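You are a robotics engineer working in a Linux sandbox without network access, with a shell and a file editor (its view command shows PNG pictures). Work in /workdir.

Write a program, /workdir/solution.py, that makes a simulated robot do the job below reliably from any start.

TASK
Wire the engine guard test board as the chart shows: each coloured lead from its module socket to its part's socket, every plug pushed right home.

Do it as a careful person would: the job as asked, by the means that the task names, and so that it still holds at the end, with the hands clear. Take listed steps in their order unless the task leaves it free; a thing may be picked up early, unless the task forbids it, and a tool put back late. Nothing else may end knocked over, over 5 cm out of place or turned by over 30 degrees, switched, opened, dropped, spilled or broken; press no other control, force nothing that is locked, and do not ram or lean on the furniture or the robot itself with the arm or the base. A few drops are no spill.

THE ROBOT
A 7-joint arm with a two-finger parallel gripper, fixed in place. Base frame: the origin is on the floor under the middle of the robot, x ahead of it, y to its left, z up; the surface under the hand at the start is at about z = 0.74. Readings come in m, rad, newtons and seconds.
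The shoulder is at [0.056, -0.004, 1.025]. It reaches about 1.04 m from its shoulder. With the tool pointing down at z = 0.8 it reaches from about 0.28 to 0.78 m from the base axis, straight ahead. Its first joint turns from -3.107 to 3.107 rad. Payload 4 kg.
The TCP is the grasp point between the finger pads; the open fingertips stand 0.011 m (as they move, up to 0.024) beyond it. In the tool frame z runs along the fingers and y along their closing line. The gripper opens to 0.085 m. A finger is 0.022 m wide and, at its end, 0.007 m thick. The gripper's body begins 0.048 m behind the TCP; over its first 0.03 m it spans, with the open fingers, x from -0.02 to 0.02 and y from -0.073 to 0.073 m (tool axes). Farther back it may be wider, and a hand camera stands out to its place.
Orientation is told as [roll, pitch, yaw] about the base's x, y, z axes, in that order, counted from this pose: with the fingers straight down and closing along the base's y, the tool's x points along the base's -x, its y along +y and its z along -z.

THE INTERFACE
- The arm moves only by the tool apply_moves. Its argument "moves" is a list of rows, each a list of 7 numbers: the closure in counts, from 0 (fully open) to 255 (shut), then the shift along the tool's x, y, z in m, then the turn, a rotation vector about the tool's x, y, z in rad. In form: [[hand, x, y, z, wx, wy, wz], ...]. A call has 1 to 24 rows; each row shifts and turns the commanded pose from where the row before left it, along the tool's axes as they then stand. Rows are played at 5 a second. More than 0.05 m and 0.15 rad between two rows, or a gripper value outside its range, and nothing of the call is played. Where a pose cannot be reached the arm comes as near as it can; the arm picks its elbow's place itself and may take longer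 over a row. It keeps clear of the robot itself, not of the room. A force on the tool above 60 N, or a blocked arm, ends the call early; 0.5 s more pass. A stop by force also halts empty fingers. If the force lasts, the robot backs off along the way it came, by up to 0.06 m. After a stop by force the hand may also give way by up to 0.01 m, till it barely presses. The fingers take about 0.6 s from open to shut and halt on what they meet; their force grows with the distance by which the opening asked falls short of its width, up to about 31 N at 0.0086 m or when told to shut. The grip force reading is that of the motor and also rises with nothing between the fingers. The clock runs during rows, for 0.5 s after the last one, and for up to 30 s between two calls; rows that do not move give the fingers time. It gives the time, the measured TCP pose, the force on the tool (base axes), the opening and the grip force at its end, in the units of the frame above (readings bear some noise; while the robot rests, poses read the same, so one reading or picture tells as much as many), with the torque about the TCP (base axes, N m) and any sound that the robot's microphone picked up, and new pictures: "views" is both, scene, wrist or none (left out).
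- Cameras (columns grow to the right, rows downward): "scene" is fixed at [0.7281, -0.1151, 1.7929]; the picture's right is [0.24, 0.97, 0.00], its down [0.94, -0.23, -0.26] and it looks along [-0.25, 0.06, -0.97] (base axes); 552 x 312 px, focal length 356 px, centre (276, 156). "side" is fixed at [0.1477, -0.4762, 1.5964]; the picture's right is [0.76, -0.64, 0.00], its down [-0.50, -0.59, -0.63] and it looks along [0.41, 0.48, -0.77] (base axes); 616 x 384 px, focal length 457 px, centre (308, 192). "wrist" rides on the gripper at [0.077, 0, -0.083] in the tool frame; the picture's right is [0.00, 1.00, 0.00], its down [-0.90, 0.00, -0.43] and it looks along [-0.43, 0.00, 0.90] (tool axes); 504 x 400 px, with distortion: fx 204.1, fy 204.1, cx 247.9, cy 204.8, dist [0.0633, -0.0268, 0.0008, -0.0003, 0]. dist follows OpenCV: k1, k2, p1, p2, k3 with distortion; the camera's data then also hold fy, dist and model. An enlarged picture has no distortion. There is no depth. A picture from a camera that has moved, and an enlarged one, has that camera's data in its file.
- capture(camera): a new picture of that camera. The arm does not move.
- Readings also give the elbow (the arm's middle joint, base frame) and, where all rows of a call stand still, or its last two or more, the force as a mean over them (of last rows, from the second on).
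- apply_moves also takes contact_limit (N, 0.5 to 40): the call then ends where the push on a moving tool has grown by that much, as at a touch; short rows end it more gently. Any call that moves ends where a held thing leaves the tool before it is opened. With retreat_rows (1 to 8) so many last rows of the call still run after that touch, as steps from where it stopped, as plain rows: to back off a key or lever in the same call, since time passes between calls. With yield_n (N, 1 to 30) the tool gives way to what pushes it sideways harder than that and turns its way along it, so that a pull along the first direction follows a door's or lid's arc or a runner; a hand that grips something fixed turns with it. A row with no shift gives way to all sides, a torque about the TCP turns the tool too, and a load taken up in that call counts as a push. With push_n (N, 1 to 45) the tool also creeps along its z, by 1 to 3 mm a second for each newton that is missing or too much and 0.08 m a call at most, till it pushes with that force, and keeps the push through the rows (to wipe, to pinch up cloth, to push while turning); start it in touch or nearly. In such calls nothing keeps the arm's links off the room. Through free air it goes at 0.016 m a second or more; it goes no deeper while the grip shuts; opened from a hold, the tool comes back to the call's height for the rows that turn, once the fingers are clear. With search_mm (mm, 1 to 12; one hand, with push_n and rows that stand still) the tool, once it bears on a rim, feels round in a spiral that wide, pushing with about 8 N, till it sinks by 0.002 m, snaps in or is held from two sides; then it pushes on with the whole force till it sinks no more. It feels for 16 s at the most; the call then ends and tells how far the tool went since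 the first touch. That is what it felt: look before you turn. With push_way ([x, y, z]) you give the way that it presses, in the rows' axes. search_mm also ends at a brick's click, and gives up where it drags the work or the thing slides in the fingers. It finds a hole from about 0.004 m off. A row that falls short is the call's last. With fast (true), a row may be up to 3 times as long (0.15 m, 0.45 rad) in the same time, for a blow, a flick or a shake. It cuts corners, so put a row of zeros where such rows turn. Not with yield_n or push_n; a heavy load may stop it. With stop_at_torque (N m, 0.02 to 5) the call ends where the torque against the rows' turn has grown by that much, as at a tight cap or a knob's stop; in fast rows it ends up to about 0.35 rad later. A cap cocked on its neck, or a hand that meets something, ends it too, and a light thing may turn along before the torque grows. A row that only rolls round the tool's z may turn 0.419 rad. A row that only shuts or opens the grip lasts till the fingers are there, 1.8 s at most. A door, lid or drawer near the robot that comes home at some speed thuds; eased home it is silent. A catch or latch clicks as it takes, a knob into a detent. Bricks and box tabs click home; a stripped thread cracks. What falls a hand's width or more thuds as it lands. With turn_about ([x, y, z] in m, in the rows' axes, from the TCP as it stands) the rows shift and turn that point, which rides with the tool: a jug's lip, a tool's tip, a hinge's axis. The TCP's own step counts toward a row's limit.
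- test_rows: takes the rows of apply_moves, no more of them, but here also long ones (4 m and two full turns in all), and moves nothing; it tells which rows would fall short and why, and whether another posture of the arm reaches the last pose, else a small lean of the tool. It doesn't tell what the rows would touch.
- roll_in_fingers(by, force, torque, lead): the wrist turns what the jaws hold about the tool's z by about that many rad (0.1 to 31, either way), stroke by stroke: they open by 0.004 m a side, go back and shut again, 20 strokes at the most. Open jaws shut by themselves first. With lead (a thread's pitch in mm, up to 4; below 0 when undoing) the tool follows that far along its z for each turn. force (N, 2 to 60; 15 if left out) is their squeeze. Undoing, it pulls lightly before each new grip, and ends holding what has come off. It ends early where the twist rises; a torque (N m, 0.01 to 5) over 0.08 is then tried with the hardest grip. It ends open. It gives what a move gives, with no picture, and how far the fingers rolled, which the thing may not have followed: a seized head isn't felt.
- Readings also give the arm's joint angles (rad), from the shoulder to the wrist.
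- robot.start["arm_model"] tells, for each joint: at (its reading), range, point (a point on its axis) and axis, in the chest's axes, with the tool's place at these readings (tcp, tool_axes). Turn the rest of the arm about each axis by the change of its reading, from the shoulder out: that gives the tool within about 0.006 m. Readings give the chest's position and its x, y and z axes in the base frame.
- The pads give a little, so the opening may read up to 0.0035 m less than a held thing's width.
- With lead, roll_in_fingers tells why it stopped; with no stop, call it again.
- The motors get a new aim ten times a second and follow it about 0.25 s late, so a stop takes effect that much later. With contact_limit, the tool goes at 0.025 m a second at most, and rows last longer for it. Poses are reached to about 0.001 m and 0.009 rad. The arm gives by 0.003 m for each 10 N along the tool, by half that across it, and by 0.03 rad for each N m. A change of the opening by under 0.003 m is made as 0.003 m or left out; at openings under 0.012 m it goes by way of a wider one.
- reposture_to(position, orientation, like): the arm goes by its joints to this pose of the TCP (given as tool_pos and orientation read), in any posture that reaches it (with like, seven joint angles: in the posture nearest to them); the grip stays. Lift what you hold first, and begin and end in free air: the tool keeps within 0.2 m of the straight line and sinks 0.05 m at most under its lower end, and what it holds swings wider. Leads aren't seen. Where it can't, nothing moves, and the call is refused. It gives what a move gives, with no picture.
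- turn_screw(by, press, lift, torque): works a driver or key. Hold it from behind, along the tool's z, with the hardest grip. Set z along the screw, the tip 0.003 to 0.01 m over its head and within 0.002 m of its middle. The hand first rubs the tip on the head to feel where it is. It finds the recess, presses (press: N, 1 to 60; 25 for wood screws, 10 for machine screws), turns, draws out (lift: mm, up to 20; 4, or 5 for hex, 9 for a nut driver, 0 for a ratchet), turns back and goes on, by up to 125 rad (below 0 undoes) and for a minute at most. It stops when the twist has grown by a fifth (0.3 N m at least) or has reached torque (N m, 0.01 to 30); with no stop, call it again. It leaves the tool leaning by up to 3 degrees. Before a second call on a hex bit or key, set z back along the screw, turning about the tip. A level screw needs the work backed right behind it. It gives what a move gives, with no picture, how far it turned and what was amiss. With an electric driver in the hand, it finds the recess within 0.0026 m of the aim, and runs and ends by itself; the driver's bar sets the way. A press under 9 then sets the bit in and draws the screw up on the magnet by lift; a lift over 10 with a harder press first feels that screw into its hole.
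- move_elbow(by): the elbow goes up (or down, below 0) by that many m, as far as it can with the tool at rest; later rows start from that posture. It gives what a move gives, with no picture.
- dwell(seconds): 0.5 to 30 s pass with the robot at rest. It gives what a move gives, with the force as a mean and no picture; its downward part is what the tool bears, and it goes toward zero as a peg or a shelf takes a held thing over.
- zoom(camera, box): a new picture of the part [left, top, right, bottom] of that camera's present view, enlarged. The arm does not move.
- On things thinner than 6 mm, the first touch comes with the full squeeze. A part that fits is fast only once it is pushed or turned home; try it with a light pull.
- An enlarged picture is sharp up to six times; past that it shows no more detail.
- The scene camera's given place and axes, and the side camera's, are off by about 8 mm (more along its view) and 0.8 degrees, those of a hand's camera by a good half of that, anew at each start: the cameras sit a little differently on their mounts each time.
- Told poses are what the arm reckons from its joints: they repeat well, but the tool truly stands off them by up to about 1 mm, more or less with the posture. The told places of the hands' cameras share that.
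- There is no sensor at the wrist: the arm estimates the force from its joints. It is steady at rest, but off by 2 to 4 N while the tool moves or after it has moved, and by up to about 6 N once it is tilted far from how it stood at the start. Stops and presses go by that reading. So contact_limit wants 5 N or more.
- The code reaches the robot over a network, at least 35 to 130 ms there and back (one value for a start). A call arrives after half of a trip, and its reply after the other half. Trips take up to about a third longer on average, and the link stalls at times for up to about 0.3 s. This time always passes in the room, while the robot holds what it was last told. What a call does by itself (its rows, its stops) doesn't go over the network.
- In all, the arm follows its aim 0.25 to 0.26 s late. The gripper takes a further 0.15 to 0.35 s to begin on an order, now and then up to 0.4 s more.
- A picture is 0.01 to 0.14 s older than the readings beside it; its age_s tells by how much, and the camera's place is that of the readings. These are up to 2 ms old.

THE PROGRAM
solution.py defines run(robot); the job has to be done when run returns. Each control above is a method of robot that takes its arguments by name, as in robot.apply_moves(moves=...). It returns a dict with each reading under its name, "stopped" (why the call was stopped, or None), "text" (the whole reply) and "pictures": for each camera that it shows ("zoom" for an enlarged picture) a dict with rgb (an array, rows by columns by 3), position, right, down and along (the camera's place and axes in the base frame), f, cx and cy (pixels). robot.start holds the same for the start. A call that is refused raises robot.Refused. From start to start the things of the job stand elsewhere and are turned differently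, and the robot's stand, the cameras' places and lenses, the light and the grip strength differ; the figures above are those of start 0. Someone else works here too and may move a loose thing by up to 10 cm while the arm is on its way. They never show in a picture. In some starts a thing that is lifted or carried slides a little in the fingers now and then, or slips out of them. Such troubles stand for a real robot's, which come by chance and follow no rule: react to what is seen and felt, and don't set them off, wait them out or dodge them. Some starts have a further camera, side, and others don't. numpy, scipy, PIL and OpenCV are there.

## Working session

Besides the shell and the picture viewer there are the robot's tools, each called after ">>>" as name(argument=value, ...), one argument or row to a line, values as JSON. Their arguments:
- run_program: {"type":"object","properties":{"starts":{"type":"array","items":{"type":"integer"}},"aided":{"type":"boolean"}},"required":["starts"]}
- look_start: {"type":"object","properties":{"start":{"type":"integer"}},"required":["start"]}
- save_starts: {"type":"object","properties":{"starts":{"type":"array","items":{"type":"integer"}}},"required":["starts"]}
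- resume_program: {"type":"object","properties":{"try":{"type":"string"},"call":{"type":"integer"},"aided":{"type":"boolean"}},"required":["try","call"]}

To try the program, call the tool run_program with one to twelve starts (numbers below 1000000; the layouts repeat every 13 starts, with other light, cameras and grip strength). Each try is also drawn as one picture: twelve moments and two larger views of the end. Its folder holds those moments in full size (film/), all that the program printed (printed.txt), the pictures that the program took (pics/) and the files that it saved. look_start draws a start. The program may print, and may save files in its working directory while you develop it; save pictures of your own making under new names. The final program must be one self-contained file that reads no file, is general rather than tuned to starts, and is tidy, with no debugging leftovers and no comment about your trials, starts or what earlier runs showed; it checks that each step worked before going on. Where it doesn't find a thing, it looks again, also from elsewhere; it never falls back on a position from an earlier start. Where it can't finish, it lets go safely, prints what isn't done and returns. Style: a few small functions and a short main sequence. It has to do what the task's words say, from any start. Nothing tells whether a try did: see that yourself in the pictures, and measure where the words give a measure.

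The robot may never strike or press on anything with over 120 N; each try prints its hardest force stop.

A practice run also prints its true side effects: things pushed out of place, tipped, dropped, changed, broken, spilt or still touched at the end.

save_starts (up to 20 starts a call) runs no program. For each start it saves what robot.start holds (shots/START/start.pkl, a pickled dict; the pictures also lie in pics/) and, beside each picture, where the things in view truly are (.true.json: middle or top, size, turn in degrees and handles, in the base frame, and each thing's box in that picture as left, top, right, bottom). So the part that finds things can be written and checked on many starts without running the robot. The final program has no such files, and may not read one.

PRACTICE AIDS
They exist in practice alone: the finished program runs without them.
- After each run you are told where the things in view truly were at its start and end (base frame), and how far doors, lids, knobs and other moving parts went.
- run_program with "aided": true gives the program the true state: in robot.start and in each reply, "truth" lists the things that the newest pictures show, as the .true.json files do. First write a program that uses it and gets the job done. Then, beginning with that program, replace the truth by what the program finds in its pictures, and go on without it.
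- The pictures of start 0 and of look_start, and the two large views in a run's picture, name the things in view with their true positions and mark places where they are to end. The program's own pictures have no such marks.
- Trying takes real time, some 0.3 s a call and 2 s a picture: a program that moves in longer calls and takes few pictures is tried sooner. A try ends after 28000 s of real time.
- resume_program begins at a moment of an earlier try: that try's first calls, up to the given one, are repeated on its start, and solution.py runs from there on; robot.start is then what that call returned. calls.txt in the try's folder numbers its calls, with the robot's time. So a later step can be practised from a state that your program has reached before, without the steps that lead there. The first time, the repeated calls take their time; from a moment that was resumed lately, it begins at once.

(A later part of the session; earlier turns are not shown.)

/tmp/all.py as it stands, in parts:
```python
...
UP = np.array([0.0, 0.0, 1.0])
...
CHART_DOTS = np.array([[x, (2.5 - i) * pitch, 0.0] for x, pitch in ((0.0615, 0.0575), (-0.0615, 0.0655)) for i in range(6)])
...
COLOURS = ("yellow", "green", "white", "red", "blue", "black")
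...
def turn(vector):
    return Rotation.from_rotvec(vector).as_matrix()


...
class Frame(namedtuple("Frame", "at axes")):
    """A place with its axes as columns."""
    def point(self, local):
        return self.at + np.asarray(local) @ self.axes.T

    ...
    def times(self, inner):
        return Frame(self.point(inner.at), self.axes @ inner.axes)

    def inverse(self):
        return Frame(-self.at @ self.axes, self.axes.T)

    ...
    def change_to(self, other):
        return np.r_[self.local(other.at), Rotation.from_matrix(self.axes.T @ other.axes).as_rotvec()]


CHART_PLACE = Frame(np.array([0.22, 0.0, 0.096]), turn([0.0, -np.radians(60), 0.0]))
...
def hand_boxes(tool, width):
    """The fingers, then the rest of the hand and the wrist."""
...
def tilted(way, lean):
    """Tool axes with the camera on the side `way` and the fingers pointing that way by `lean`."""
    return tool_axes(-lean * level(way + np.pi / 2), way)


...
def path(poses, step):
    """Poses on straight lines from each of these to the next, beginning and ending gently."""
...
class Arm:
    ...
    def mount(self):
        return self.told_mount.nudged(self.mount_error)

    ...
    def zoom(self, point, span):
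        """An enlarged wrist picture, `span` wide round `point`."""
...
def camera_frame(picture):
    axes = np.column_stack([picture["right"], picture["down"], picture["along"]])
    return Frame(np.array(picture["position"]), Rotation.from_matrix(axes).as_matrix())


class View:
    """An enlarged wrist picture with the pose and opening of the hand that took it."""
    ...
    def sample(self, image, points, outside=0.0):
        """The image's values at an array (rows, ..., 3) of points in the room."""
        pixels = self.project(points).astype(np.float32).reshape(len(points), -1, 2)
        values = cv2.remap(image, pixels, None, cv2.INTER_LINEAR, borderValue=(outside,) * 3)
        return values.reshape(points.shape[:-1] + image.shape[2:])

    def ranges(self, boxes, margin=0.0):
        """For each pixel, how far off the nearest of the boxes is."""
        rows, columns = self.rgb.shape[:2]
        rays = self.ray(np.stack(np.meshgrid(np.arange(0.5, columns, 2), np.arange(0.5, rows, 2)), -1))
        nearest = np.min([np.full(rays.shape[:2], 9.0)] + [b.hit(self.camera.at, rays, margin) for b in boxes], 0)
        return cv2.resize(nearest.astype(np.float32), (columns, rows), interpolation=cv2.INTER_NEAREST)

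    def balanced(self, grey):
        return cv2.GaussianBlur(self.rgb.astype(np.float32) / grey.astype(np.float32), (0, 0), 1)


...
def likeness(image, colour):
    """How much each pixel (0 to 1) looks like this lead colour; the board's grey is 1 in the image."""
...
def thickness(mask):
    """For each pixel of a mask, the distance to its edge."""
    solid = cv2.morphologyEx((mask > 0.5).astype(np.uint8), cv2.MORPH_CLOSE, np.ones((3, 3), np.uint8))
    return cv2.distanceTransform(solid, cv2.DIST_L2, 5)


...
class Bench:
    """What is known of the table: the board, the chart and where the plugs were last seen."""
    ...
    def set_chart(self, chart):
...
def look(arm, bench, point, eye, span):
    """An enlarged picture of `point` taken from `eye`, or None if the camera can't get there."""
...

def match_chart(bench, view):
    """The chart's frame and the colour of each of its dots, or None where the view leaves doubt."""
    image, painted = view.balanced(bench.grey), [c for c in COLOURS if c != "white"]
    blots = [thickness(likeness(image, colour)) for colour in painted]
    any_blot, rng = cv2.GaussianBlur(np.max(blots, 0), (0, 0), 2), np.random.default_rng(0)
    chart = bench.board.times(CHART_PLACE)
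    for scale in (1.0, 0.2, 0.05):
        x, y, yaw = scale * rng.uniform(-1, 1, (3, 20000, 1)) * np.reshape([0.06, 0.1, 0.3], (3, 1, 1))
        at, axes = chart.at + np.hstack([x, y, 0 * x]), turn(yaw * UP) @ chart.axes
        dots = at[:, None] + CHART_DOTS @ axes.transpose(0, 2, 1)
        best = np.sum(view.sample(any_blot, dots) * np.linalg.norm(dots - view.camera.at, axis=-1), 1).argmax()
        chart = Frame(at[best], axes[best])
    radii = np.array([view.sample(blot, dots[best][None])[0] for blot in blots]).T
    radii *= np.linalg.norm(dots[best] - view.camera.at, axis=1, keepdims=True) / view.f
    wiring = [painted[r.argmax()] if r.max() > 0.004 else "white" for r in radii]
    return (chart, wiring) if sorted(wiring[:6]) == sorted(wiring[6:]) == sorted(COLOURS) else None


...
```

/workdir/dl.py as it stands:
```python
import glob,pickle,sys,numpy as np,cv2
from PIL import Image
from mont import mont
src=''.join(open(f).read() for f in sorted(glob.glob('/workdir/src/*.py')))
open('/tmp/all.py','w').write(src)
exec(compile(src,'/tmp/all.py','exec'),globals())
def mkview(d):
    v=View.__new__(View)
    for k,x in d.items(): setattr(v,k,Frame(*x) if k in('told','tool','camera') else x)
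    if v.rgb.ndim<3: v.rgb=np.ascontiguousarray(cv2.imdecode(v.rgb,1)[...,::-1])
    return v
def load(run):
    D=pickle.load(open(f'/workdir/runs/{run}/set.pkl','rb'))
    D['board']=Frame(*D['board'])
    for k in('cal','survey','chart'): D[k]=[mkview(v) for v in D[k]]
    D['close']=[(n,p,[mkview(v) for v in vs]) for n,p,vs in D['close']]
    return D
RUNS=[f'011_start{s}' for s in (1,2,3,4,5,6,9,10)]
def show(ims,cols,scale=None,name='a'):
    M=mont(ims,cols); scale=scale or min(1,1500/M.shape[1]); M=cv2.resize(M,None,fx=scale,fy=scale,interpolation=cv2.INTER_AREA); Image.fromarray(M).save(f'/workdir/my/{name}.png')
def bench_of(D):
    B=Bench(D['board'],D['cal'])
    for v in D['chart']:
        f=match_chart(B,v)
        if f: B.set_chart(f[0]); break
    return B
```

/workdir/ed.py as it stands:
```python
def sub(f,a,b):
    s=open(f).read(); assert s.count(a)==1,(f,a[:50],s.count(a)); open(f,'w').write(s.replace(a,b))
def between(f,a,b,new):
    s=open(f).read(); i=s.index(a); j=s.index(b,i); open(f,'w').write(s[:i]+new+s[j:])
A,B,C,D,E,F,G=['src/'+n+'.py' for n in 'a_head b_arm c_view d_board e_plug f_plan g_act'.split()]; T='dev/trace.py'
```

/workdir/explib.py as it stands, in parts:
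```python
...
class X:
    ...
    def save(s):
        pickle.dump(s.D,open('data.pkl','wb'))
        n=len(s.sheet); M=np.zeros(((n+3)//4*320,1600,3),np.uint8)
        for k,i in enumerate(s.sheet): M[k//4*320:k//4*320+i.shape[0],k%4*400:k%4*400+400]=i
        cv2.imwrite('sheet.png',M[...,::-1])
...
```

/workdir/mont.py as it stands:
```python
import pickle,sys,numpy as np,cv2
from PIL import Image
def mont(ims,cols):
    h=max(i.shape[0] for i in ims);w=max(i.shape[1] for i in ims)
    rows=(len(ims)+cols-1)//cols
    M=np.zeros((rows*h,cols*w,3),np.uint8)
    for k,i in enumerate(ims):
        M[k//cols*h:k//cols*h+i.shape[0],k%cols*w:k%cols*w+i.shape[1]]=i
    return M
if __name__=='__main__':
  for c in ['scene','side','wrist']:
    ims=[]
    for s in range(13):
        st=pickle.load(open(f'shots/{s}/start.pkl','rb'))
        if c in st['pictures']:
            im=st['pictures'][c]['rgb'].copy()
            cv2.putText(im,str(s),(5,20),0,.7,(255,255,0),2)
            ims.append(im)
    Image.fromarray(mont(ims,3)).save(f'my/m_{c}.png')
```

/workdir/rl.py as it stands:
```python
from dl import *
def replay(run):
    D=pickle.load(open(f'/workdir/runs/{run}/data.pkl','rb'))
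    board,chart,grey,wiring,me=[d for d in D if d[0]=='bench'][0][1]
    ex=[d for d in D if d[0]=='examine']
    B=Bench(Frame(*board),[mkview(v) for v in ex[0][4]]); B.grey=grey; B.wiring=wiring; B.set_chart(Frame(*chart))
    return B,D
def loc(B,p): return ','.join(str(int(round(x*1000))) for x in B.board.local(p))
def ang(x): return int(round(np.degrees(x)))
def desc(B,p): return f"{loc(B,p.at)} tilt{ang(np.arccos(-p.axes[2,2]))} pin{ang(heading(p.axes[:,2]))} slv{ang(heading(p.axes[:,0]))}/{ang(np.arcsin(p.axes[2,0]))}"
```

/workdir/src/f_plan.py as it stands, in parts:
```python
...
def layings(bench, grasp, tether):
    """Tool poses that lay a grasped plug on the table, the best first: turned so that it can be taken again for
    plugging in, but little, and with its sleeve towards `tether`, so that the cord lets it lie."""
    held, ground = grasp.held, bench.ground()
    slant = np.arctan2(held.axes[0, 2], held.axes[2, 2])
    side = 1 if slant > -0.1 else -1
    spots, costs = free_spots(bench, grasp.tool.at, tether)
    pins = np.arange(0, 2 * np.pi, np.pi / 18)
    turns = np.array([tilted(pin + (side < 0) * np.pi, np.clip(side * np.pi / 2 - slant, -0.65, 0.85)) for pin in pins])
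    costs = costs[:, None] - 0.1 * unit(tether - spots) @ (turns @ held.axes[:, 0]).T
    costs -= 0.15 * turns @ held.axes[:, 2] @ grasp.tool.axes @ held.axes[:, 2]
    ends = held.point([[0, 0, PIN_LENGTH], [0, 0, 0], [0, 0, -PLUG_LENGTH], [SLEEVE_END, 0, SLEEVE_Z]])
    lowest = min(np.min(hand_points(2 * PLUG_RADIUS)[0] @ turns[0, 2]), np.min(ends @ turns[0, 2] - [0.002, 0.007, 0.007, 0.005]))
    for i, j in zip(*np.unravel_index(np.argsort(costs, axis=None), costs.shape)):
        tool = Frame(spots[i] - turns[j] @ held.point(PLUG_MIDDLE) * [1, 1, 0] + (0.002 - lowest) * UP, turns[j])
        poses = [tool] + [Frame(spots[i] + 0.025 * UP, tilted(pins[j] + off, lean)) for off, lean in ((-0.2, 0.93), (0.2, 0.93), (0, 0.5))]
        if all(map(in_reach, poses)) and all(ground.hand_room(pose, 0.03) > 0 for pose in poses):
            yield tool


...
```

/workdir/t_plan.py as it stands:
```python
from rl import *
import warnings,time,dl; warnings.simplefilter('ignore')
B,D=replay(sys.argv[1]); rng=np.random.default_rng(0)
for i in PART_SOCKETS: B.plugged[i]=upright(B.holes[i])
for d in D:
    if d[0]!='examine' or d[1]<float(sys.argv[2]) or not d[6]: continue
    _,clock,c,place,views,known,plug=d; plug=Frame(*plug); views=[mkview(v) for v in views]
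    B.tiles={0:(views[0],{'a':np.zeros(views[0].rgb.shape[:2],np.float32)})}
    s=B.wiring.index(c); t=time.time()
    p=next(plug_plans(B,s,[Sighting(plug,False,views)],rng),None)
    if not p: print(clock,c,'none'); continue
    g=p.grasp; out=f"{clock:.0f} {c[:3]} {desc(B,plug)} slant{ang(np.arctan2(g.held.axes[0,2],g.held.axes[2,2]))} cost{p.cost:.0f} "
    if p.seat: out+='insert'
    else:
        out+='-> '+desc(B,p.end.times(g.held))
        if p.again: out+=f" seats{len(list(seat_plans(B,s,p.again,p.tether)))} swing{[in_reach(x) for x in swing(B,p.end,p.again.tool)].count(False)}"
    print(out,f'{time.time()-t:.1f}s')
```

```bash
cd /workdir && python - <<'EOF'
from ed import *
sub(F,'Frame(spots[i] + 0.025 * UP, tilted(pins[j] + off, lean))','Frame(spots[i] + 0.028 * UP, tilted(pins[j] + off, lean))')
EOF
export OMP_NUM_THREADS=1; python t_plan.py 016_start13 1220 > /tmp/o1 & python t_plan.py 016_start15 950 >/tmp/o2; wait; cat /tmp/o1 /tmp/o2 | grep -v insert | cut -d' ' -f2,3,5,10,12,14,15; cut -c1-300 runs/017_start13/log.txt | sed -n 3,16p; cat runs/017_start22/log.txt; ls runs/017_start22/pics | grep png | sort -n | tr '\n' ' '
```

```text
whi -319,168,-23 pin46 -302,164,-21 pin100 seats5 swing0
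yel -322,245,-24 pin62 -302,224,-21 pin100 seats6 swing0
gre -310,86,-24 pin-12 -298,64,-20 pin80 seats5 swing4
red -302,-108,-24 pin-15 -302,-124,-20 pin-100 seats5 swing0
bla -311,-218,-24 pin-31 -291,-179,-20 pin50 seats4 swing0
blu -155,-257,-24 pin-63 -175,-263,-21 pin-70 seats5 swing0
blu -326,-80,-24 pin-123 -305,-83,-21 pin-110 seats4 swing0
bla -276,-151,-24 pin42 -291,-179,-21 pin50 seats5 swing0
blu -272,-37,-24 pin-159 -311,-39,-21 pin-140 seats4 swing0
blu -291,21,-24 pin-153 -309,-21,-21 pin-130 seats5 swing0
yel -273,225,-24 pin-23 -269,241,-21 pin-40 seats5 swing0
red -189,-146,-24 pin-58 -240,-144,-21 pin-90 seats6 swing0
yel -317,252,-24 pin35 -280,264,-21 pin90 seats5 swing0
whi -282,123,-24 pin-3 -300,144,-20 pin90 seats4 swing0
gre -307,40,-24 pin9 -298,44,-20 pin80 seats4 swing0
bla -300,-227,-24 pin-32 -287,-205,-21 pin20 seats5 swing0
bla -313,-159,-24 pin6 -289,-181,-21 pin40 seats3 swing0
bla -272,-11,-24 pin12 -273,-18,-21 pin60 seats5 swing0
bla -313,-93,-24 pin53 -291,-179,-21 pin50 seats4 swing0
whi -152,292,-24 pin-22 -146,308,-21 pin-10 seats4 swing0
bla 12,-113,8 pin133 54,-308,-21 pin10 seats5 swing0
bla 10,-109,7 pin131 54,-308,-21 pin10 seats4 swing0
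bla -257,-7,-24 pin-102 -245,-3,-21 pin-110 seats5 swing0
bla -244,35,-24 pin-125 -249,19,-21 pin-130 seats5 swing0
[92]   examine green -205,127,-20 4 -197,122,-24 tilt90 pin-37 slv-127/-10
[110]   examine green -289,224,-19 4 -292,233,-24 tilt90 pin107 slv17/7
[117]   plan insert  cost-4 at -283,203,-7 lean53 spin107 slant37 open0.03 sleeve157
[161]   take True 0.0131 
[186]   carry True 0.0131 -68,12,95
[197]   start_pin True 25/1/2 14/2/2 13/4/1 12/8/2 9/6/2 7/7/2 6/11/3 6/1/1
[211]    ! stopped in row 3: the force on the tool passed its limit at 60 N (the readings are from after the stop); the commanded pose is now the measured one ['heard: snap'] F [0.0, -0.2, 2.4] w 0.0
[214]   press 8 True 19.0/1/1 5.6/18/2 5.3/23/4 4.3/25/3 -0.6/27/0
[214]   -> HOME
[223] == socket 1 green call 114
[243]   examine green -317,79,-20 4 -308,79,-24 tilt90 pin-15 slv-105/-11
[252]   no plan
[252]   -> not yet
[258] == socket 8 green call 139
[79]    !  ['out of reach, approached as far as the arm can: row 6 (row 6: joint 6, 7 at its end (1 is at the shoulder); short by 0.001 m and 0.052 rad)'] F [-0.7, -1.2, 2.1] w 0.0851
[82]    !  ['out of reach, approached as far as the arm can: row 2 (row 2: joint 6, 7 at its end (1 is at the shoulder); short by 0.002 m and 0.07 rad)'] F [-0.6, -1.2, 1.9] w 0.0851
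[83]    !  ['out of reach, approached as far as the arm can: row 2 (row 2: joint 6, 7 at its end (1 is at the shoulder); short by 0.004 m and 0.07 rad)'] F [-0.5, -0.7, 0.2] w 0.0851
[130] end
000_scene.png 000_side.png 000_wrist.png 007_zoom.png 009_zoom.png 012_zoom.png 015_zoom.png 017_zoom.png 020_zoom.png 023_zoom.png 025_zoom.png 028_zoom.png 031_zoom.png 036_zoom.png 041_zoom.png 044_zoom.png 047_zoom.png 049_zoom.png 052_zoom.png 054_zoom.png 056_zoom.png 058_zoom.png 061_zoom.png 064_zoom.png 066_zoom.png 070_zoom.png 075_zoom.png 080_zoom.png 083_zoom.png 
```

```bash
cd /workdir && python - <<'EOF'
import glob,sys
from PIL import Image
import numpy as np
sys.path.insert(0,'/workdir')
from mont import mont
fs=sorted(glob.glob('/workdir/runs/017_start22/pics/*zoom.png'))[:16]
M=mont([np.array(Image.open(f))[...,:3] for f in fs],4); Image.fromarray(M).resize((1500,int(M.shape[0]*1500/M.shape[1]))).save('/workdir/my/a.png')
EOF
```

```text
(no output)
```

View /workdir/my/a.png

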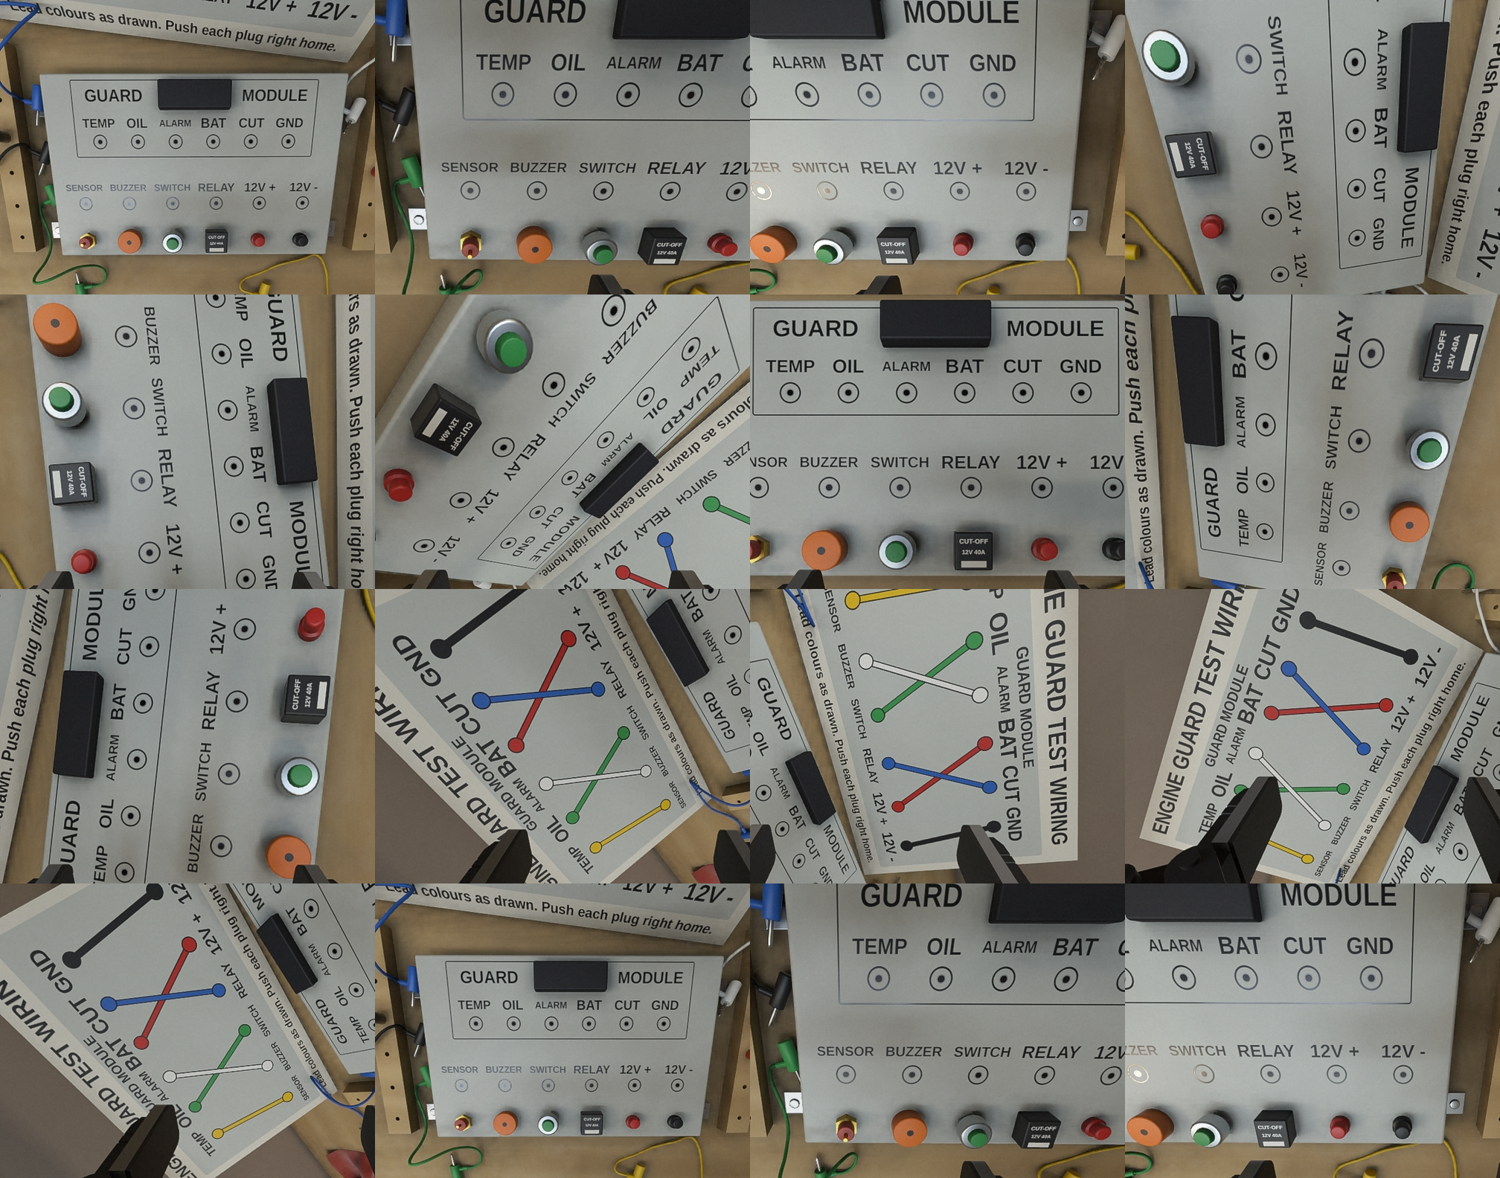

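```bash
cd /workdir && python - <<'EOF'
from ed import *
s=open(D).read(); i=s.index('def match_chart')
open(D,'w').write(s[:i]+'''def match_chart(bench, views):
    """The chart's frame and the colour of each of its dots, or None where the views leave doubt."""
    painted, blots, rng = [c for c in COLOURS if c != "white"], [], np.random.default_rng(0)
    for view in views:
        image, open_sight = view.balanced(bench.grey), view.ranges(hand_boxes(view.tool, view.width)[:7], 0.003) > 1
        blots.append(np.dstack([thickness(likeness(image, colour) * open_sight) for colour in painted]))

    def radii(view, blot, dots):
        return view.sample(blot, dots) * np.linalg.norm(dots - view.camera.at, axis=-1) / view.f

    chart = bench.board.times(CHART_PLACE)
    for scale in (1.0, 0.2, 0.05):
        x, y, yaw = scale * rng.uniform(-1, 1, (3, 20000, 1)) * np.reshape([0.06, 0.1, 0.3], (3, 1, 1))
        at, axes = chart.at + np.hstack([x, y, 0 * x]), turn(yaw * UP) @ chart.axes
        dots = at[:, None] + CHART_DOTS @ axes.transpose(0, 2, 1)
        best = sum(radii(v, cv2.GaussianBlur(b.max(-1), (0, 0), 2), dots).sum(1) for v, b in zip(views, blots)).argmax()
        chart = Frame(at[best], axes[best])
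    sizes = np.max([[radii(v, b[..., k].copy(), dots[best][None])[0] for k in range(len(painted))] for v, b in zip(views, blots)], 0)
    wiring = [painted[size.argmax()] if size.max() > 0.004 else "white" for size in sizes.T]
    return (chart, wiring) if sorted(wiring[:6]) == sorted(wiring[6:]) == sorted(COLOURS) else None


def read_chart(arm, bench):
    """The lead colour that the chart shows for each socket, or None."""
    views = []
    for eye in ((-0.07, 0.0, 0.3), (-0.08, 0.1, 0.26), (-0.08, -0.1, 0.26), (-0.14, 0.0, 0.24), (-0.02, 0.0, 0.34)):
        views += filter(None, [look(arm, bench, bench.chart.at, bench.board.point(eye), 0.58)])
        found = views and (match_chart(bench, views[-1:]) or match_chart(bench, views))
        if found:
            bench.set_chart(found[0])
            return found[1]
    return None

''')
sub('dl.py','match_chart(B,v)','match_chart(B,[v])')
EOF
cat > t_chart.py <<'EOF'
from rl import *
import json,warnings; warnings.simplefilter('ignore')
def pv(f,mount):
    j=json.load(open(f[:-4]+'.json')); j['rgb']=np.array(Image.open(f))[...,:3]
    return View(j,np.zeros(6),camera_frame(j).times(mount.inverse()),.085)
B,Dd=replay('015_start9'); v=mkview([d for d in Dd if d[0]=='examine'][0][4][0]); mount=v.tool.inverse().times(v.told)
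fs=sorted(glob.glob('runs/017_start22/pics/*zoom.png')); V=[pv(f,mount) for f in fs]
B2=Bench(B.board,V[1:9]); print(B.wiring)
for k in (9,10,11,12):
    for vs in (V[k:k+1],V[9:k+1]):
        r=match_chart(B2,vs); print(k,len(vs),r and (r[1]==B.wiring,np.round(B.chart.change_to(r[0]),3)))
for run in RUNS:
    Dd=load(run); Bn=Bench(Dd['board'],Dd['cal']); print(run,[bool(match_chart(Bn,[v])) for v in Dd['chart']],bool(match_chart(Bn,Dd['chart'])))
EOF
export OMP_NUM_THREADS=1; python t_chart.py; for d in runs/01[567]_*; do echo -n "$(head -1 $d/log.txt | cut -c1-5) "; done
```

```text
['yellow', 'green', 'white', 'red', 'blue', 'black', 'yellow', 'white', 'green', 'blue', 'red', 'black']
9 1 None
9 1 None
10 1 None
10 2 None
11 1 None
11 3 (True, array([ 0.001, -0.   , -0.002,  0.001,  0.   ,  0.   ]))
12 1 None
12 4 (True, array([ 0.001, -0.001, -0.002,  0.004, -0.   ,  0.002]))
011_start1 [True, False] True
011_start2 [True, False] True
011_start3 [True, False] True
011_start4 [True, False] True
011_start5 [True, False] True
011_start6 [False, False] False
011_start9 [True, False] True
011_start10 [True, False] True
[58]  [49]  [50]  [66]  [48]  [51]  [72]  [48]  [57]  [49]  [48]  [51]  [50]  [79]  
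```

```bash
cd /workdir && ls && wc -l src/*.py dev/*.py && cat mk.sh && cat /tmp/few.py && cat ed.py
```

```text
dev
dl.py
e1.py
e2.py
ed.py
explib.py
meas.py
mk.sh
mont.py
my
ov.py
ov2.py
pics
rl.py
runs
sheet.py
shots
solution.py
src
start0
summ.py
t_blk.py
t_blob.py
t_chart.py
t_cord.py
t_dim.py
t_fit.py
t_grasp.py
t_held.py
t_held0.py
t_insp.py
t_map.py
t_one.py
t_plan.py
t_stand.py
t_sv.py
truth.py
  161 src/a_head.py
  151 src/b_arm.py
   72 src/c_view.py
  202 src/d_board.py
  238 src/e_plug.py
  252 src/f_plan.py
  231 src/g_act.py
   33 dev/e3.py
   25 dev/e4.py
   42 dev/e5.py
   22 dev/e6.py
   47 dev/lab.py
  113 dev/trace.py
 1589 total
#!/bin/bash
cd /workdir; cat src/*.py dev/trace.py "$@" > solution.py; python -m pyflakes solution.py 2>/dev/null | head; python -c "import ast;ast.parse(open('solution.py').read())"
MOST_STEPS=3; LAY_COST=-30
_ns=next_socket
def next_socket(b,steps):
    loose=[i for i in PART_SOCKETS if i not in b.plugged and b.wiring[i] not in b.racked.values()]
    done=[b.partner(i) for i in b.plugged if b.partner(i) not in b.plugged]
    return done[0] if done else min(loose,key=lambda i:(steps[i]%4==0,min([b.board.local(p)[0] for p in b.last_seen[b.wiring[i]]],default=1))) if loose else _ns(b,steps)
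def sub(f,a,b):
    s=open(f).read(); assert s.count(a)==1,(f,a[:50],s.count(a)); open(f,'w').write(s.replace(a,b))
def between(f,a,b,new):
    s=open(f).read(); i=s.index(a); j=s.index(b,i); open(f,'w').write(s[:i]+new+s[j:])
A,B,C,D,E,F,G=['src/'+n+'.py' for n in 'a_head b_arm c_view d_board e_plug f_plan g_act'.split()]; T='dev/trace.py'
```

```bash
cd /workdir && cat src/a*.py src/b*.py
```

```text
"""Wires the engine guard test board as its chart shows."""
import contextlib
import functools
import itertools
from collections import namedtuple

import cv2
import numpy as np
from scipy.optimize import least_squares
from scipy.spatial.transform import Rotation

UP = np.array([0.0, 0.0, 1.0])
TOOL_DOWN = np.diag([-1.0, 1.0, -1.0])
SHOULDER = np.array([0.056, -0.004, 1.025])
UPPER_ARM, FOREARM, HAND_LENGTH = 0.421, 0.314, 0.310
TABLE_Z = 0.74
WIDE_OPEN = 0.085

# The board's frame: origin on its top, between the racks; x towards the chart, y to the left.
BOARD_HEIGHT = 0.03
SOCKETS = np.array([[x, (2.5 - i) * pitch, 0.0] for x, pitch in ((0.015, 0.046), (-0.06, 0.056)) for i in range(6)])
MODULE_SOCKETS, PART_SOCKETS = range(6), range(6, 12)
RING_RADIUS = 0.0081
RACK_HOLES = np.array([[0.042 * (i - 2.5), y, -0.005] for y in (0.232, -0.232) for i in range(6)])
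# Fixed things as (low corner, high corner, the lead colours that they could be mistaken for).
FIXTURES = [((-0.13, -0.18, -0.03), (0.09, 0.18, 0.0), "white"),
            ((0.051, -0.042, 0.0), (0.08, 0.042, 0.016), "black"),
            ((-0.126, 0.217, -0.03), (0.126, 0.247, -0.005), ""),
            ((-0.126, -0.247, -0.03), (0.126, -0.217, -0.005), "")]
FIXTURES += [((-0.108 - r, y - r, 0.0), (-0.108 + r, y + r, h), alike) for y, r, h, alike in (
    (0.14, 0.011, 0.03, "red yellow"), (0.084, 0.015, 0.018, "red yellow"), (0.028, 0.013, 0.026, "green white black"),
    (-0.028, 0.014, 0.024, "black white"), (-0.084, 0.009, 0.018, "red"), (-0.14, 0.009, 0.018, "black"))]
FIXTURES += [((x - 0.012, y - 0.011, -0.03), (x + 0.012, y + 0.011, -0.027), "white black")
             for x in (-0.1, 0.06) for y in (0.191, -0.191)]
TABLE = ((-0.42, -0.51, -0.1), (0.37, 0.6, -BOARD_HEIGHT), "")
SURROUNDINGS = [((-0.7, -0.7, 0), (0.7, -0.5, 1.0), ""), ((0.36, -0.7, 0), (0.7, 0.7, 1.0), ""),
                ((0.0, 0.44, 0), (0.7, 0.7, 0.01), "")]
SHELF = (0.11, 0.61)
MAP_HALF = 0.7
TILES = ((-0.25, 0.0), (-0.22, 0.28), (0.07, 0.28), (0.0, 0.0), (0.07, -0.28), (-0.22, -0.28))

# The chart's frame: origin amid its dots; x up the sheet, y to the left, z out of the sheet.
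CHART_DOTS = np.array([[x, (2.5 - i) * pitch, 0.0] for x, pitch in ((0.0615, 0.0575), (-0.0615, 0.0655)) for i in range(6)])
CHART_SHEET = ((-0.146, -0.203, -0.004), (0.168, 0.203, 0.0), "yellow green white red blue black")

# A plug's frame: origin where the pin leaves the body; z along the pin, x along the cord's sleeve.
PLUG_RADIUS, PLUG_LENGTH, PIN_LENGTH = 0.007, 0.028, 0.018
SLEEVE_Z, SLEEVE_RADIUS, SLEEVE_END = -0.008, 0.003, 0.017
PLUG_MIDDLE = np.array([0.0, 0.0, -PLUG_LENGTH / 2])
PIN_TIP = np.array([0.0, 0.0, PIN_LENGTH])
PLUG_GRIP, CORD_GRIP = (0.0122, 0.0148), (0.001, 0.006)
SLANTS = (0, 18, -18, 37, -37, 45, -45, 55, -55, 70, -70, 90, -90, 110, -110)
RELEASE_OPENING, CAGE_OPENING, HOVER = 0.024, 0.018, 0.1
FEELING = 0.001 * np.array([(0, 0), (2.5, 0), (-2.5, 0), (0, 2.5), (0, -2.5), (5, 0), (-5, 0),
                            (2.5, 2.5), (-2.5, -2.5), (2.5, -2.5), (-2.5, 2.5), (7.5, 0), (-7.5, 0)])
MOST_STEPS, LAY_COST = 45, 34

COLOURS = ("yellow", "green", "white", "red", "blue", "black")
HUES = {"yellow": (39.5, 65, 0.56), "green": (85, 170, 0.24), "red": (-25, 17, 0.48), "blue": (205, 245, 0.32)}


def unit(v):
    return v / np.maximum(np.linalg.norm(v, axis=-1, keepdims=True), 1e-12)


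def turn(vector):
    return Rotation.from_rotvec(vector).as_matrix()


def wrapped(angle):
    return (angle + np.pi) % (2 * np.pi) - np.pi


def heading(v):
    return np.arctan2(v[1], v[0])


def level(angle):
    return np.array([np.cos(angle), np.sin(angle), 0.0])


class Frame(namedtuple("Frame", "at axes")):
    """A place with its axes as columns."""

    def point(self, local):
        return self.at + np.asarray(local) @ self.axes.T

    def local(self, points):
        return (np.asarray(points) - self.at) @ self.axes

    def times(self, inner):
        return Frame(self.point(inner.at), self.axes @ inner.axes)

    def inverse(self):
        return Frame(-self.at @ self.axes, self.axes.T)

    def moved(self, shift):
        return Frame(self.at + shift, self.axes)

    def nudged(self, change):
        """Shifted by change[:3] and turned by change[3:], along its own axes."""
        return Frame(self.point(change[:3]), self.axes @ turn(change[3:]))

    def change_to(self, other):
        return np.r_[self.local(other.at), Rotation.from_matrix(self.axes.T @ other.axes).as_rotvec()]


CHART_PLACE = Frame(np.array([0.22, 0.0, 0.096]), turn([0.0, -np.radians(60), 0.0]))


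class Box(namedtuple("Box", "frame low high alike", defaults=[""])):
    """A block between two corners in a frame."""

    def distance(self, points):
        local = self.frame.local(points)
        beyond = np.maximum(self.low - local, local - self.high)
        return np.linalg.norm(np.maximum(beyond, 0), axis=-1) + np.minimum(beyond.max(-1), 0)

    def hit(self, eye, rays, margin=0.0):
        """How far each ray goes till it meets the block."""
        start, slope = self.frame.local(eye), 1 / (rays @ self.frame.axes + 1e-12)
        one, other = (self.low - start - margin) * slope, (self.high - start + margin) * slope
        enter, leave = np.minimum(one, other).max(-1), np.maximum(one, other).min(-1)
        return np.where((enter < leave) & (enter > 0), enter, np.inf)


def fingertip(width):
    """How far the fingertips stand beyond the TCP at this opening."""
    return np.sqrt(0.057 ** 2 - (width / 2 - 0.005) ** 2) - 0.033


FINGER_HEEL = np.array([-0.011, 0.0, fingertip(2 * PLUG_RADIUS)])


def hand_boxes(tool, width):
    """The fingers, then the rest of the hand and the wrist."""
    tip, y = fingertip(width), width / 2
    finger = [((-0.011, y, tip - 0.008), (0.011, y + 0.008, tip)),
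              ((-0.011, y, tip - 0.038), (0.011, y + 0.014, tip - 0.008)),
              ((-0.014, y - 0.002, tip - 0.05), (0.014, y + 0.03, tip - 0.038))]
    finger += [((a[0], -b[1], a[2]), (b[0], -a[1], b[2])) for a, b in finger]
    rest = [((-0.02, -0.06 - y / 3, -0.085), (0.02, 0.06 + y / 3, tip - 0.055)),
            ((-0.04, -0.04, -0.15), (0.04, 0.04, -0.088)), ((-0.056, -0.02, -0.12), (-0.036, 0.02, -0.078)),
            ((0.062, -0.015, -0.108), (0.094, 0.015, -0.078)), ((0.035, -0.045, -0.168), (0.08, 0.045, -0.138)),
            ((-0.046, -0.046, -0.36), (0.046, 0.046, -0.15))]
    return [Box(tool, low, high) for low, high in finger + rest]


@functools.lru_cache
def hand_points(width):
    """Points on the fingers, and on the rest of the hand with a margin round it, in the tool's frame."""
    clouds = []
    for index, box in enumerate(hand_boxes(None, width)):
        margin, pitch = (0.0, 0.004) if index < 6 else (0.004, 0.012)
        low, high = np.array(box.low) - margin, np.array(box.high) + margin
        ticks = [np.linspace(a, b, int(np.ceil((b - a) / pitch)) + 1) for a, b in zip(low, high)]
        grid = np.stack(np.meshgrid(*ticks), -1).reshape(-1, 3)
        clouds.append(grid[(np.isclose(grid, low) | np.isclose(grid, high)).any(1)])
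    return np.concatenate(clouds[:6]), np.concatenate(clouds[6:])


# ---------------------------------------------------------------- the arm

def tool_axes(lean, spin):
    """Tool axes for a lean (level rotation vector) and a spin (0: the camera stands on the far side)."""
    return turn([lean[0], lean[1], 0.0]) @ turn(UP * (spin + np.pi)) @ TOOL_DOWN


def tilted(way, lean):
    """Tool axes with the camera on the side `way` and the fingers pointing that way by `lean`."""
    return tool_axes(-lean * level(way + np.pi / 2), way)


PARKED = Frame(np.array([0.53, 0.0, 1.03]), tilted(0.0, 0.6))


def lean_and_spin(pose):
    """The inverse of tool_axes, with the spin on the side that the last joint can reach."""
    z = pose.axes[:, 2]
    lean = unit(np.cross(-UP, z)) * np.arccos(np.clip(-z[2], -1, 1))
    bearing = heading(pose.at - HAND_LENGTH * z - SHOULDER * [0, 1, 1])
    return lean[:2], bearing + wrapped(heading(turn(-lean) @ pose.axes[:, 0]) - bearing)


def posture(pose):
    """Joint angles with the elbow straight up, and the room left to the arm's limits (below 0: out of reach)."""
    wrist = pose.at - HAND_LENGTH * pose.axes[:, 2] - SHOULDER
    reach = np.linalg.norm(wrist)
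    bend = np.arccos(np.clip((reach ** 2 - UPPER_ARM ** 2 - FOREARM ** 2) / (2 * UPPER_ARM * FOREARM), -1, 1))
    raised = np.arccos(wrist[2] / reach) - np.arctan2(FOREARM * np.sin(bend), UPPER_ARM + FOREARM * np.cos(bend))
    hand = (turn(UP * heading(wrist)) @ turn([0, raised + bend, 0])).T @ pose.axes
    twist, fold = np.arctan2(hand[1, 2], hand[0, 2]), np.arccos(np.clip(hand[2, 2], -1, 1))
    room = min(10 * (0.715 - reach), 2.45 - bend, 1.97 - fold, 4 * wrist[0] - 0.2)
    return [heading(wrist), raised, 0.0, bend, twist, fold, np.arctan2(hand[2, 1], hand[2, 0])], room


def in_reach(pose):
    return posture(pose)[1] > 0 and abs(wrapped(lean_and_spin(pose)[1] - heading(pose.at))) < 2.75


def leaning_poses(point, local, spin):
    """Tool poses in reach that have their point `local` at `point`, leaning more and more towards the robot."""
    for lean in np.arange(0.0, 1.2, 0.06):
        axes = tool_axes(-lean * level(heading(point) + np.pi / 2), spin)
        pose = Frame(point - axes @ local, axes)
        if posture(pose)[1] > 0.05:
            yield pose


def path(poses, step):
    """Poses on straight lines from each of these to the next, beginning and ending gently."""
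    between = []
    for start, end in zip(poses, poses[1:]):
        (lean0, spin0), (lean1, spin1) = lean_and_spin(start), lean_and_spin(end)
        swing = np.linalg.norm(lean1 - lean0) + abs(spin1 - spin0)
        count = int(np.ceil(max(np.linalg.norm(end.at - start.at) / step, swing / 0.14, 1e-3)))
        parts = np.cumsum(np.convolve(np.ones(count), np.ones(min(count, 3))))
        between += [Frame(start.at + t * (end.at - start.at),
                          tool_axes(lean0 + t * (lean1 - lean0), spin0 + t * (spin1 - spin0))) for t in parts / parts[-1]]
    return between


class Arm:
    """The robot with its newest reading."""

    def __init__(self, robot):
        self.robot, self.reading, self.closure, self.heard = robot, robot.start, 0, set()
        self.lens = robot.start["pictures"]["wrist"]
        self.told_mount = self.pose.inverse().times(camera_frame(self.lens))
        self.aim, self.mount_error = self.pose, np.zeros(6)

    @property
    def pose(self):
        axes = Rotation.from_euler("xyz", self.reading["orientation"]).as_matrix() @ TOOL_DOWN
        return Frame(np.array(self.reading["tool_pos"]), axes)

    @property
    def width(self):
        return self.reading["gripper_width"]

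    @property
    def force(self):
        return np.array(self.reading.get("mean force", self.reading["force"]))

    @property
    def mount(self):
        return self.told_mount.nudged(self.mount_error)

    def rows(self, poses):
        steps = [a.inverse().times(b) for a, b in zip([self.aim] + poses, poses)]
        return [[self.closure, *s.at.tolist(), *Rotation.from_matrix(s.axes).as_rotvec().tolist()] for s in steps]

    def play(self, poses, bearing=False, **options):
        """Moves through the poses; tells whether the last one was reached. The aim follows the readings,
        unless the tool is bearing on something."""
        for first in range(0, len(poses), 24):
            part = poses[first:first + 24]
            self.reading = self.robot.apply_moves(moves=self.rows(part), **options)
            self.heard |= {sound for sound in ("snap", "pop") if sound in self.reading["text"]}
            if self.reading["stopped"] or "out of reach" in self.reading["text"]:
                self.aim = self.pose
                return False
            gap = part[-1].change_to(self.pose)
            self.aim = part[-1].nudged(gap * (0 if bearing else 0.4 if np.linalg.norm(gap[:3]) < 0.0015 else 1))
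        return True

    def go(self, *goals, step=0.045, rest=1, **options):
        return self.play(path([self.aim, *goals], step) + [goals[-1]] * rest, **options)

    def can(self, goals):
        """Whether the arm could go through these poses from where it stands."""
        poses = path([self.aim, *goals], 0.045)
        some = [poses[i] for i in np.unique(np.linspace(0, len(poses) - 1, 24).round().astype(int))]
        try:
            return "would fall short" not in self.robot.test_rows(moves=self.rows(some))
        except self.robot.Refused:
            return False

    def stay(self, rows=2, **options):
        return self.play([self.aim] * rows, **options)

    def open_to(self, width):
        self.closure = int(np.clip(round(255 - 3000 * width), 0, 255))
        self.stay()

    def repose(self, pose):
        """Goes to the pose by its joints, elbow up."""
        angles = Rotation.from_matrix(pose.axes @ TOOL_DOWN).as_euler("xyz")
        with contextlib.suppress(self.robot.Refused):
            self.reading = self.robot.reposture_to(position=pose.at.tolist(), orientation=angles.tolist(),
                                                   like=[float(q) for q in posture(pose)[0]])
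        self.aim = self.pose

    def zoom(self, point, span):
        """An enlarged wrist picture, `span` wide round `point`."""
        x, y, z = self.pose.times(self.mount).local(point)
        rows, columns = self.lens["rgb"].shape[:2]
        bulge = 1 + self.lens["dist"][0] * min((x * x + y * y) / z ** 2, 1)
        middle = np.array([self.lens["cx"], self.lens["cy"]]) + self.lens["f"] * bulge * np.array([x, y]) / z
        size = np.array([1.0, rows / columns]) * np.clip(self.lens["f"] * span / z, columns / 6, columns * 0.6)
        corner = np.clip(middle - size / 2, 0, [columns, rows] - size)
        reply = self.robot.zoom(camera="wrist", box=[int(n) for n in (*corner, *(corner + size))])
        return View(reply["pictures"]["zoom"], self.mount_error, self.pose, self.width)

    def viewing_poses(self, point, eye, span):
        """Tool poses with the camera at `eye` and `span` round `point` in its sight."""
        for spin in (0.0, 1.3, -1.3, 2.2, -2.2):
            for pose in leaning_poses(eye, self.mount.at, spin):
                x, y, z = pose.times(self.mount).local(point)
                if abs(x) + span / 2 < 1.15 * z and 0.4 * span - 0.95 * z < y < 0.2 * z:
                    yield pose
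```

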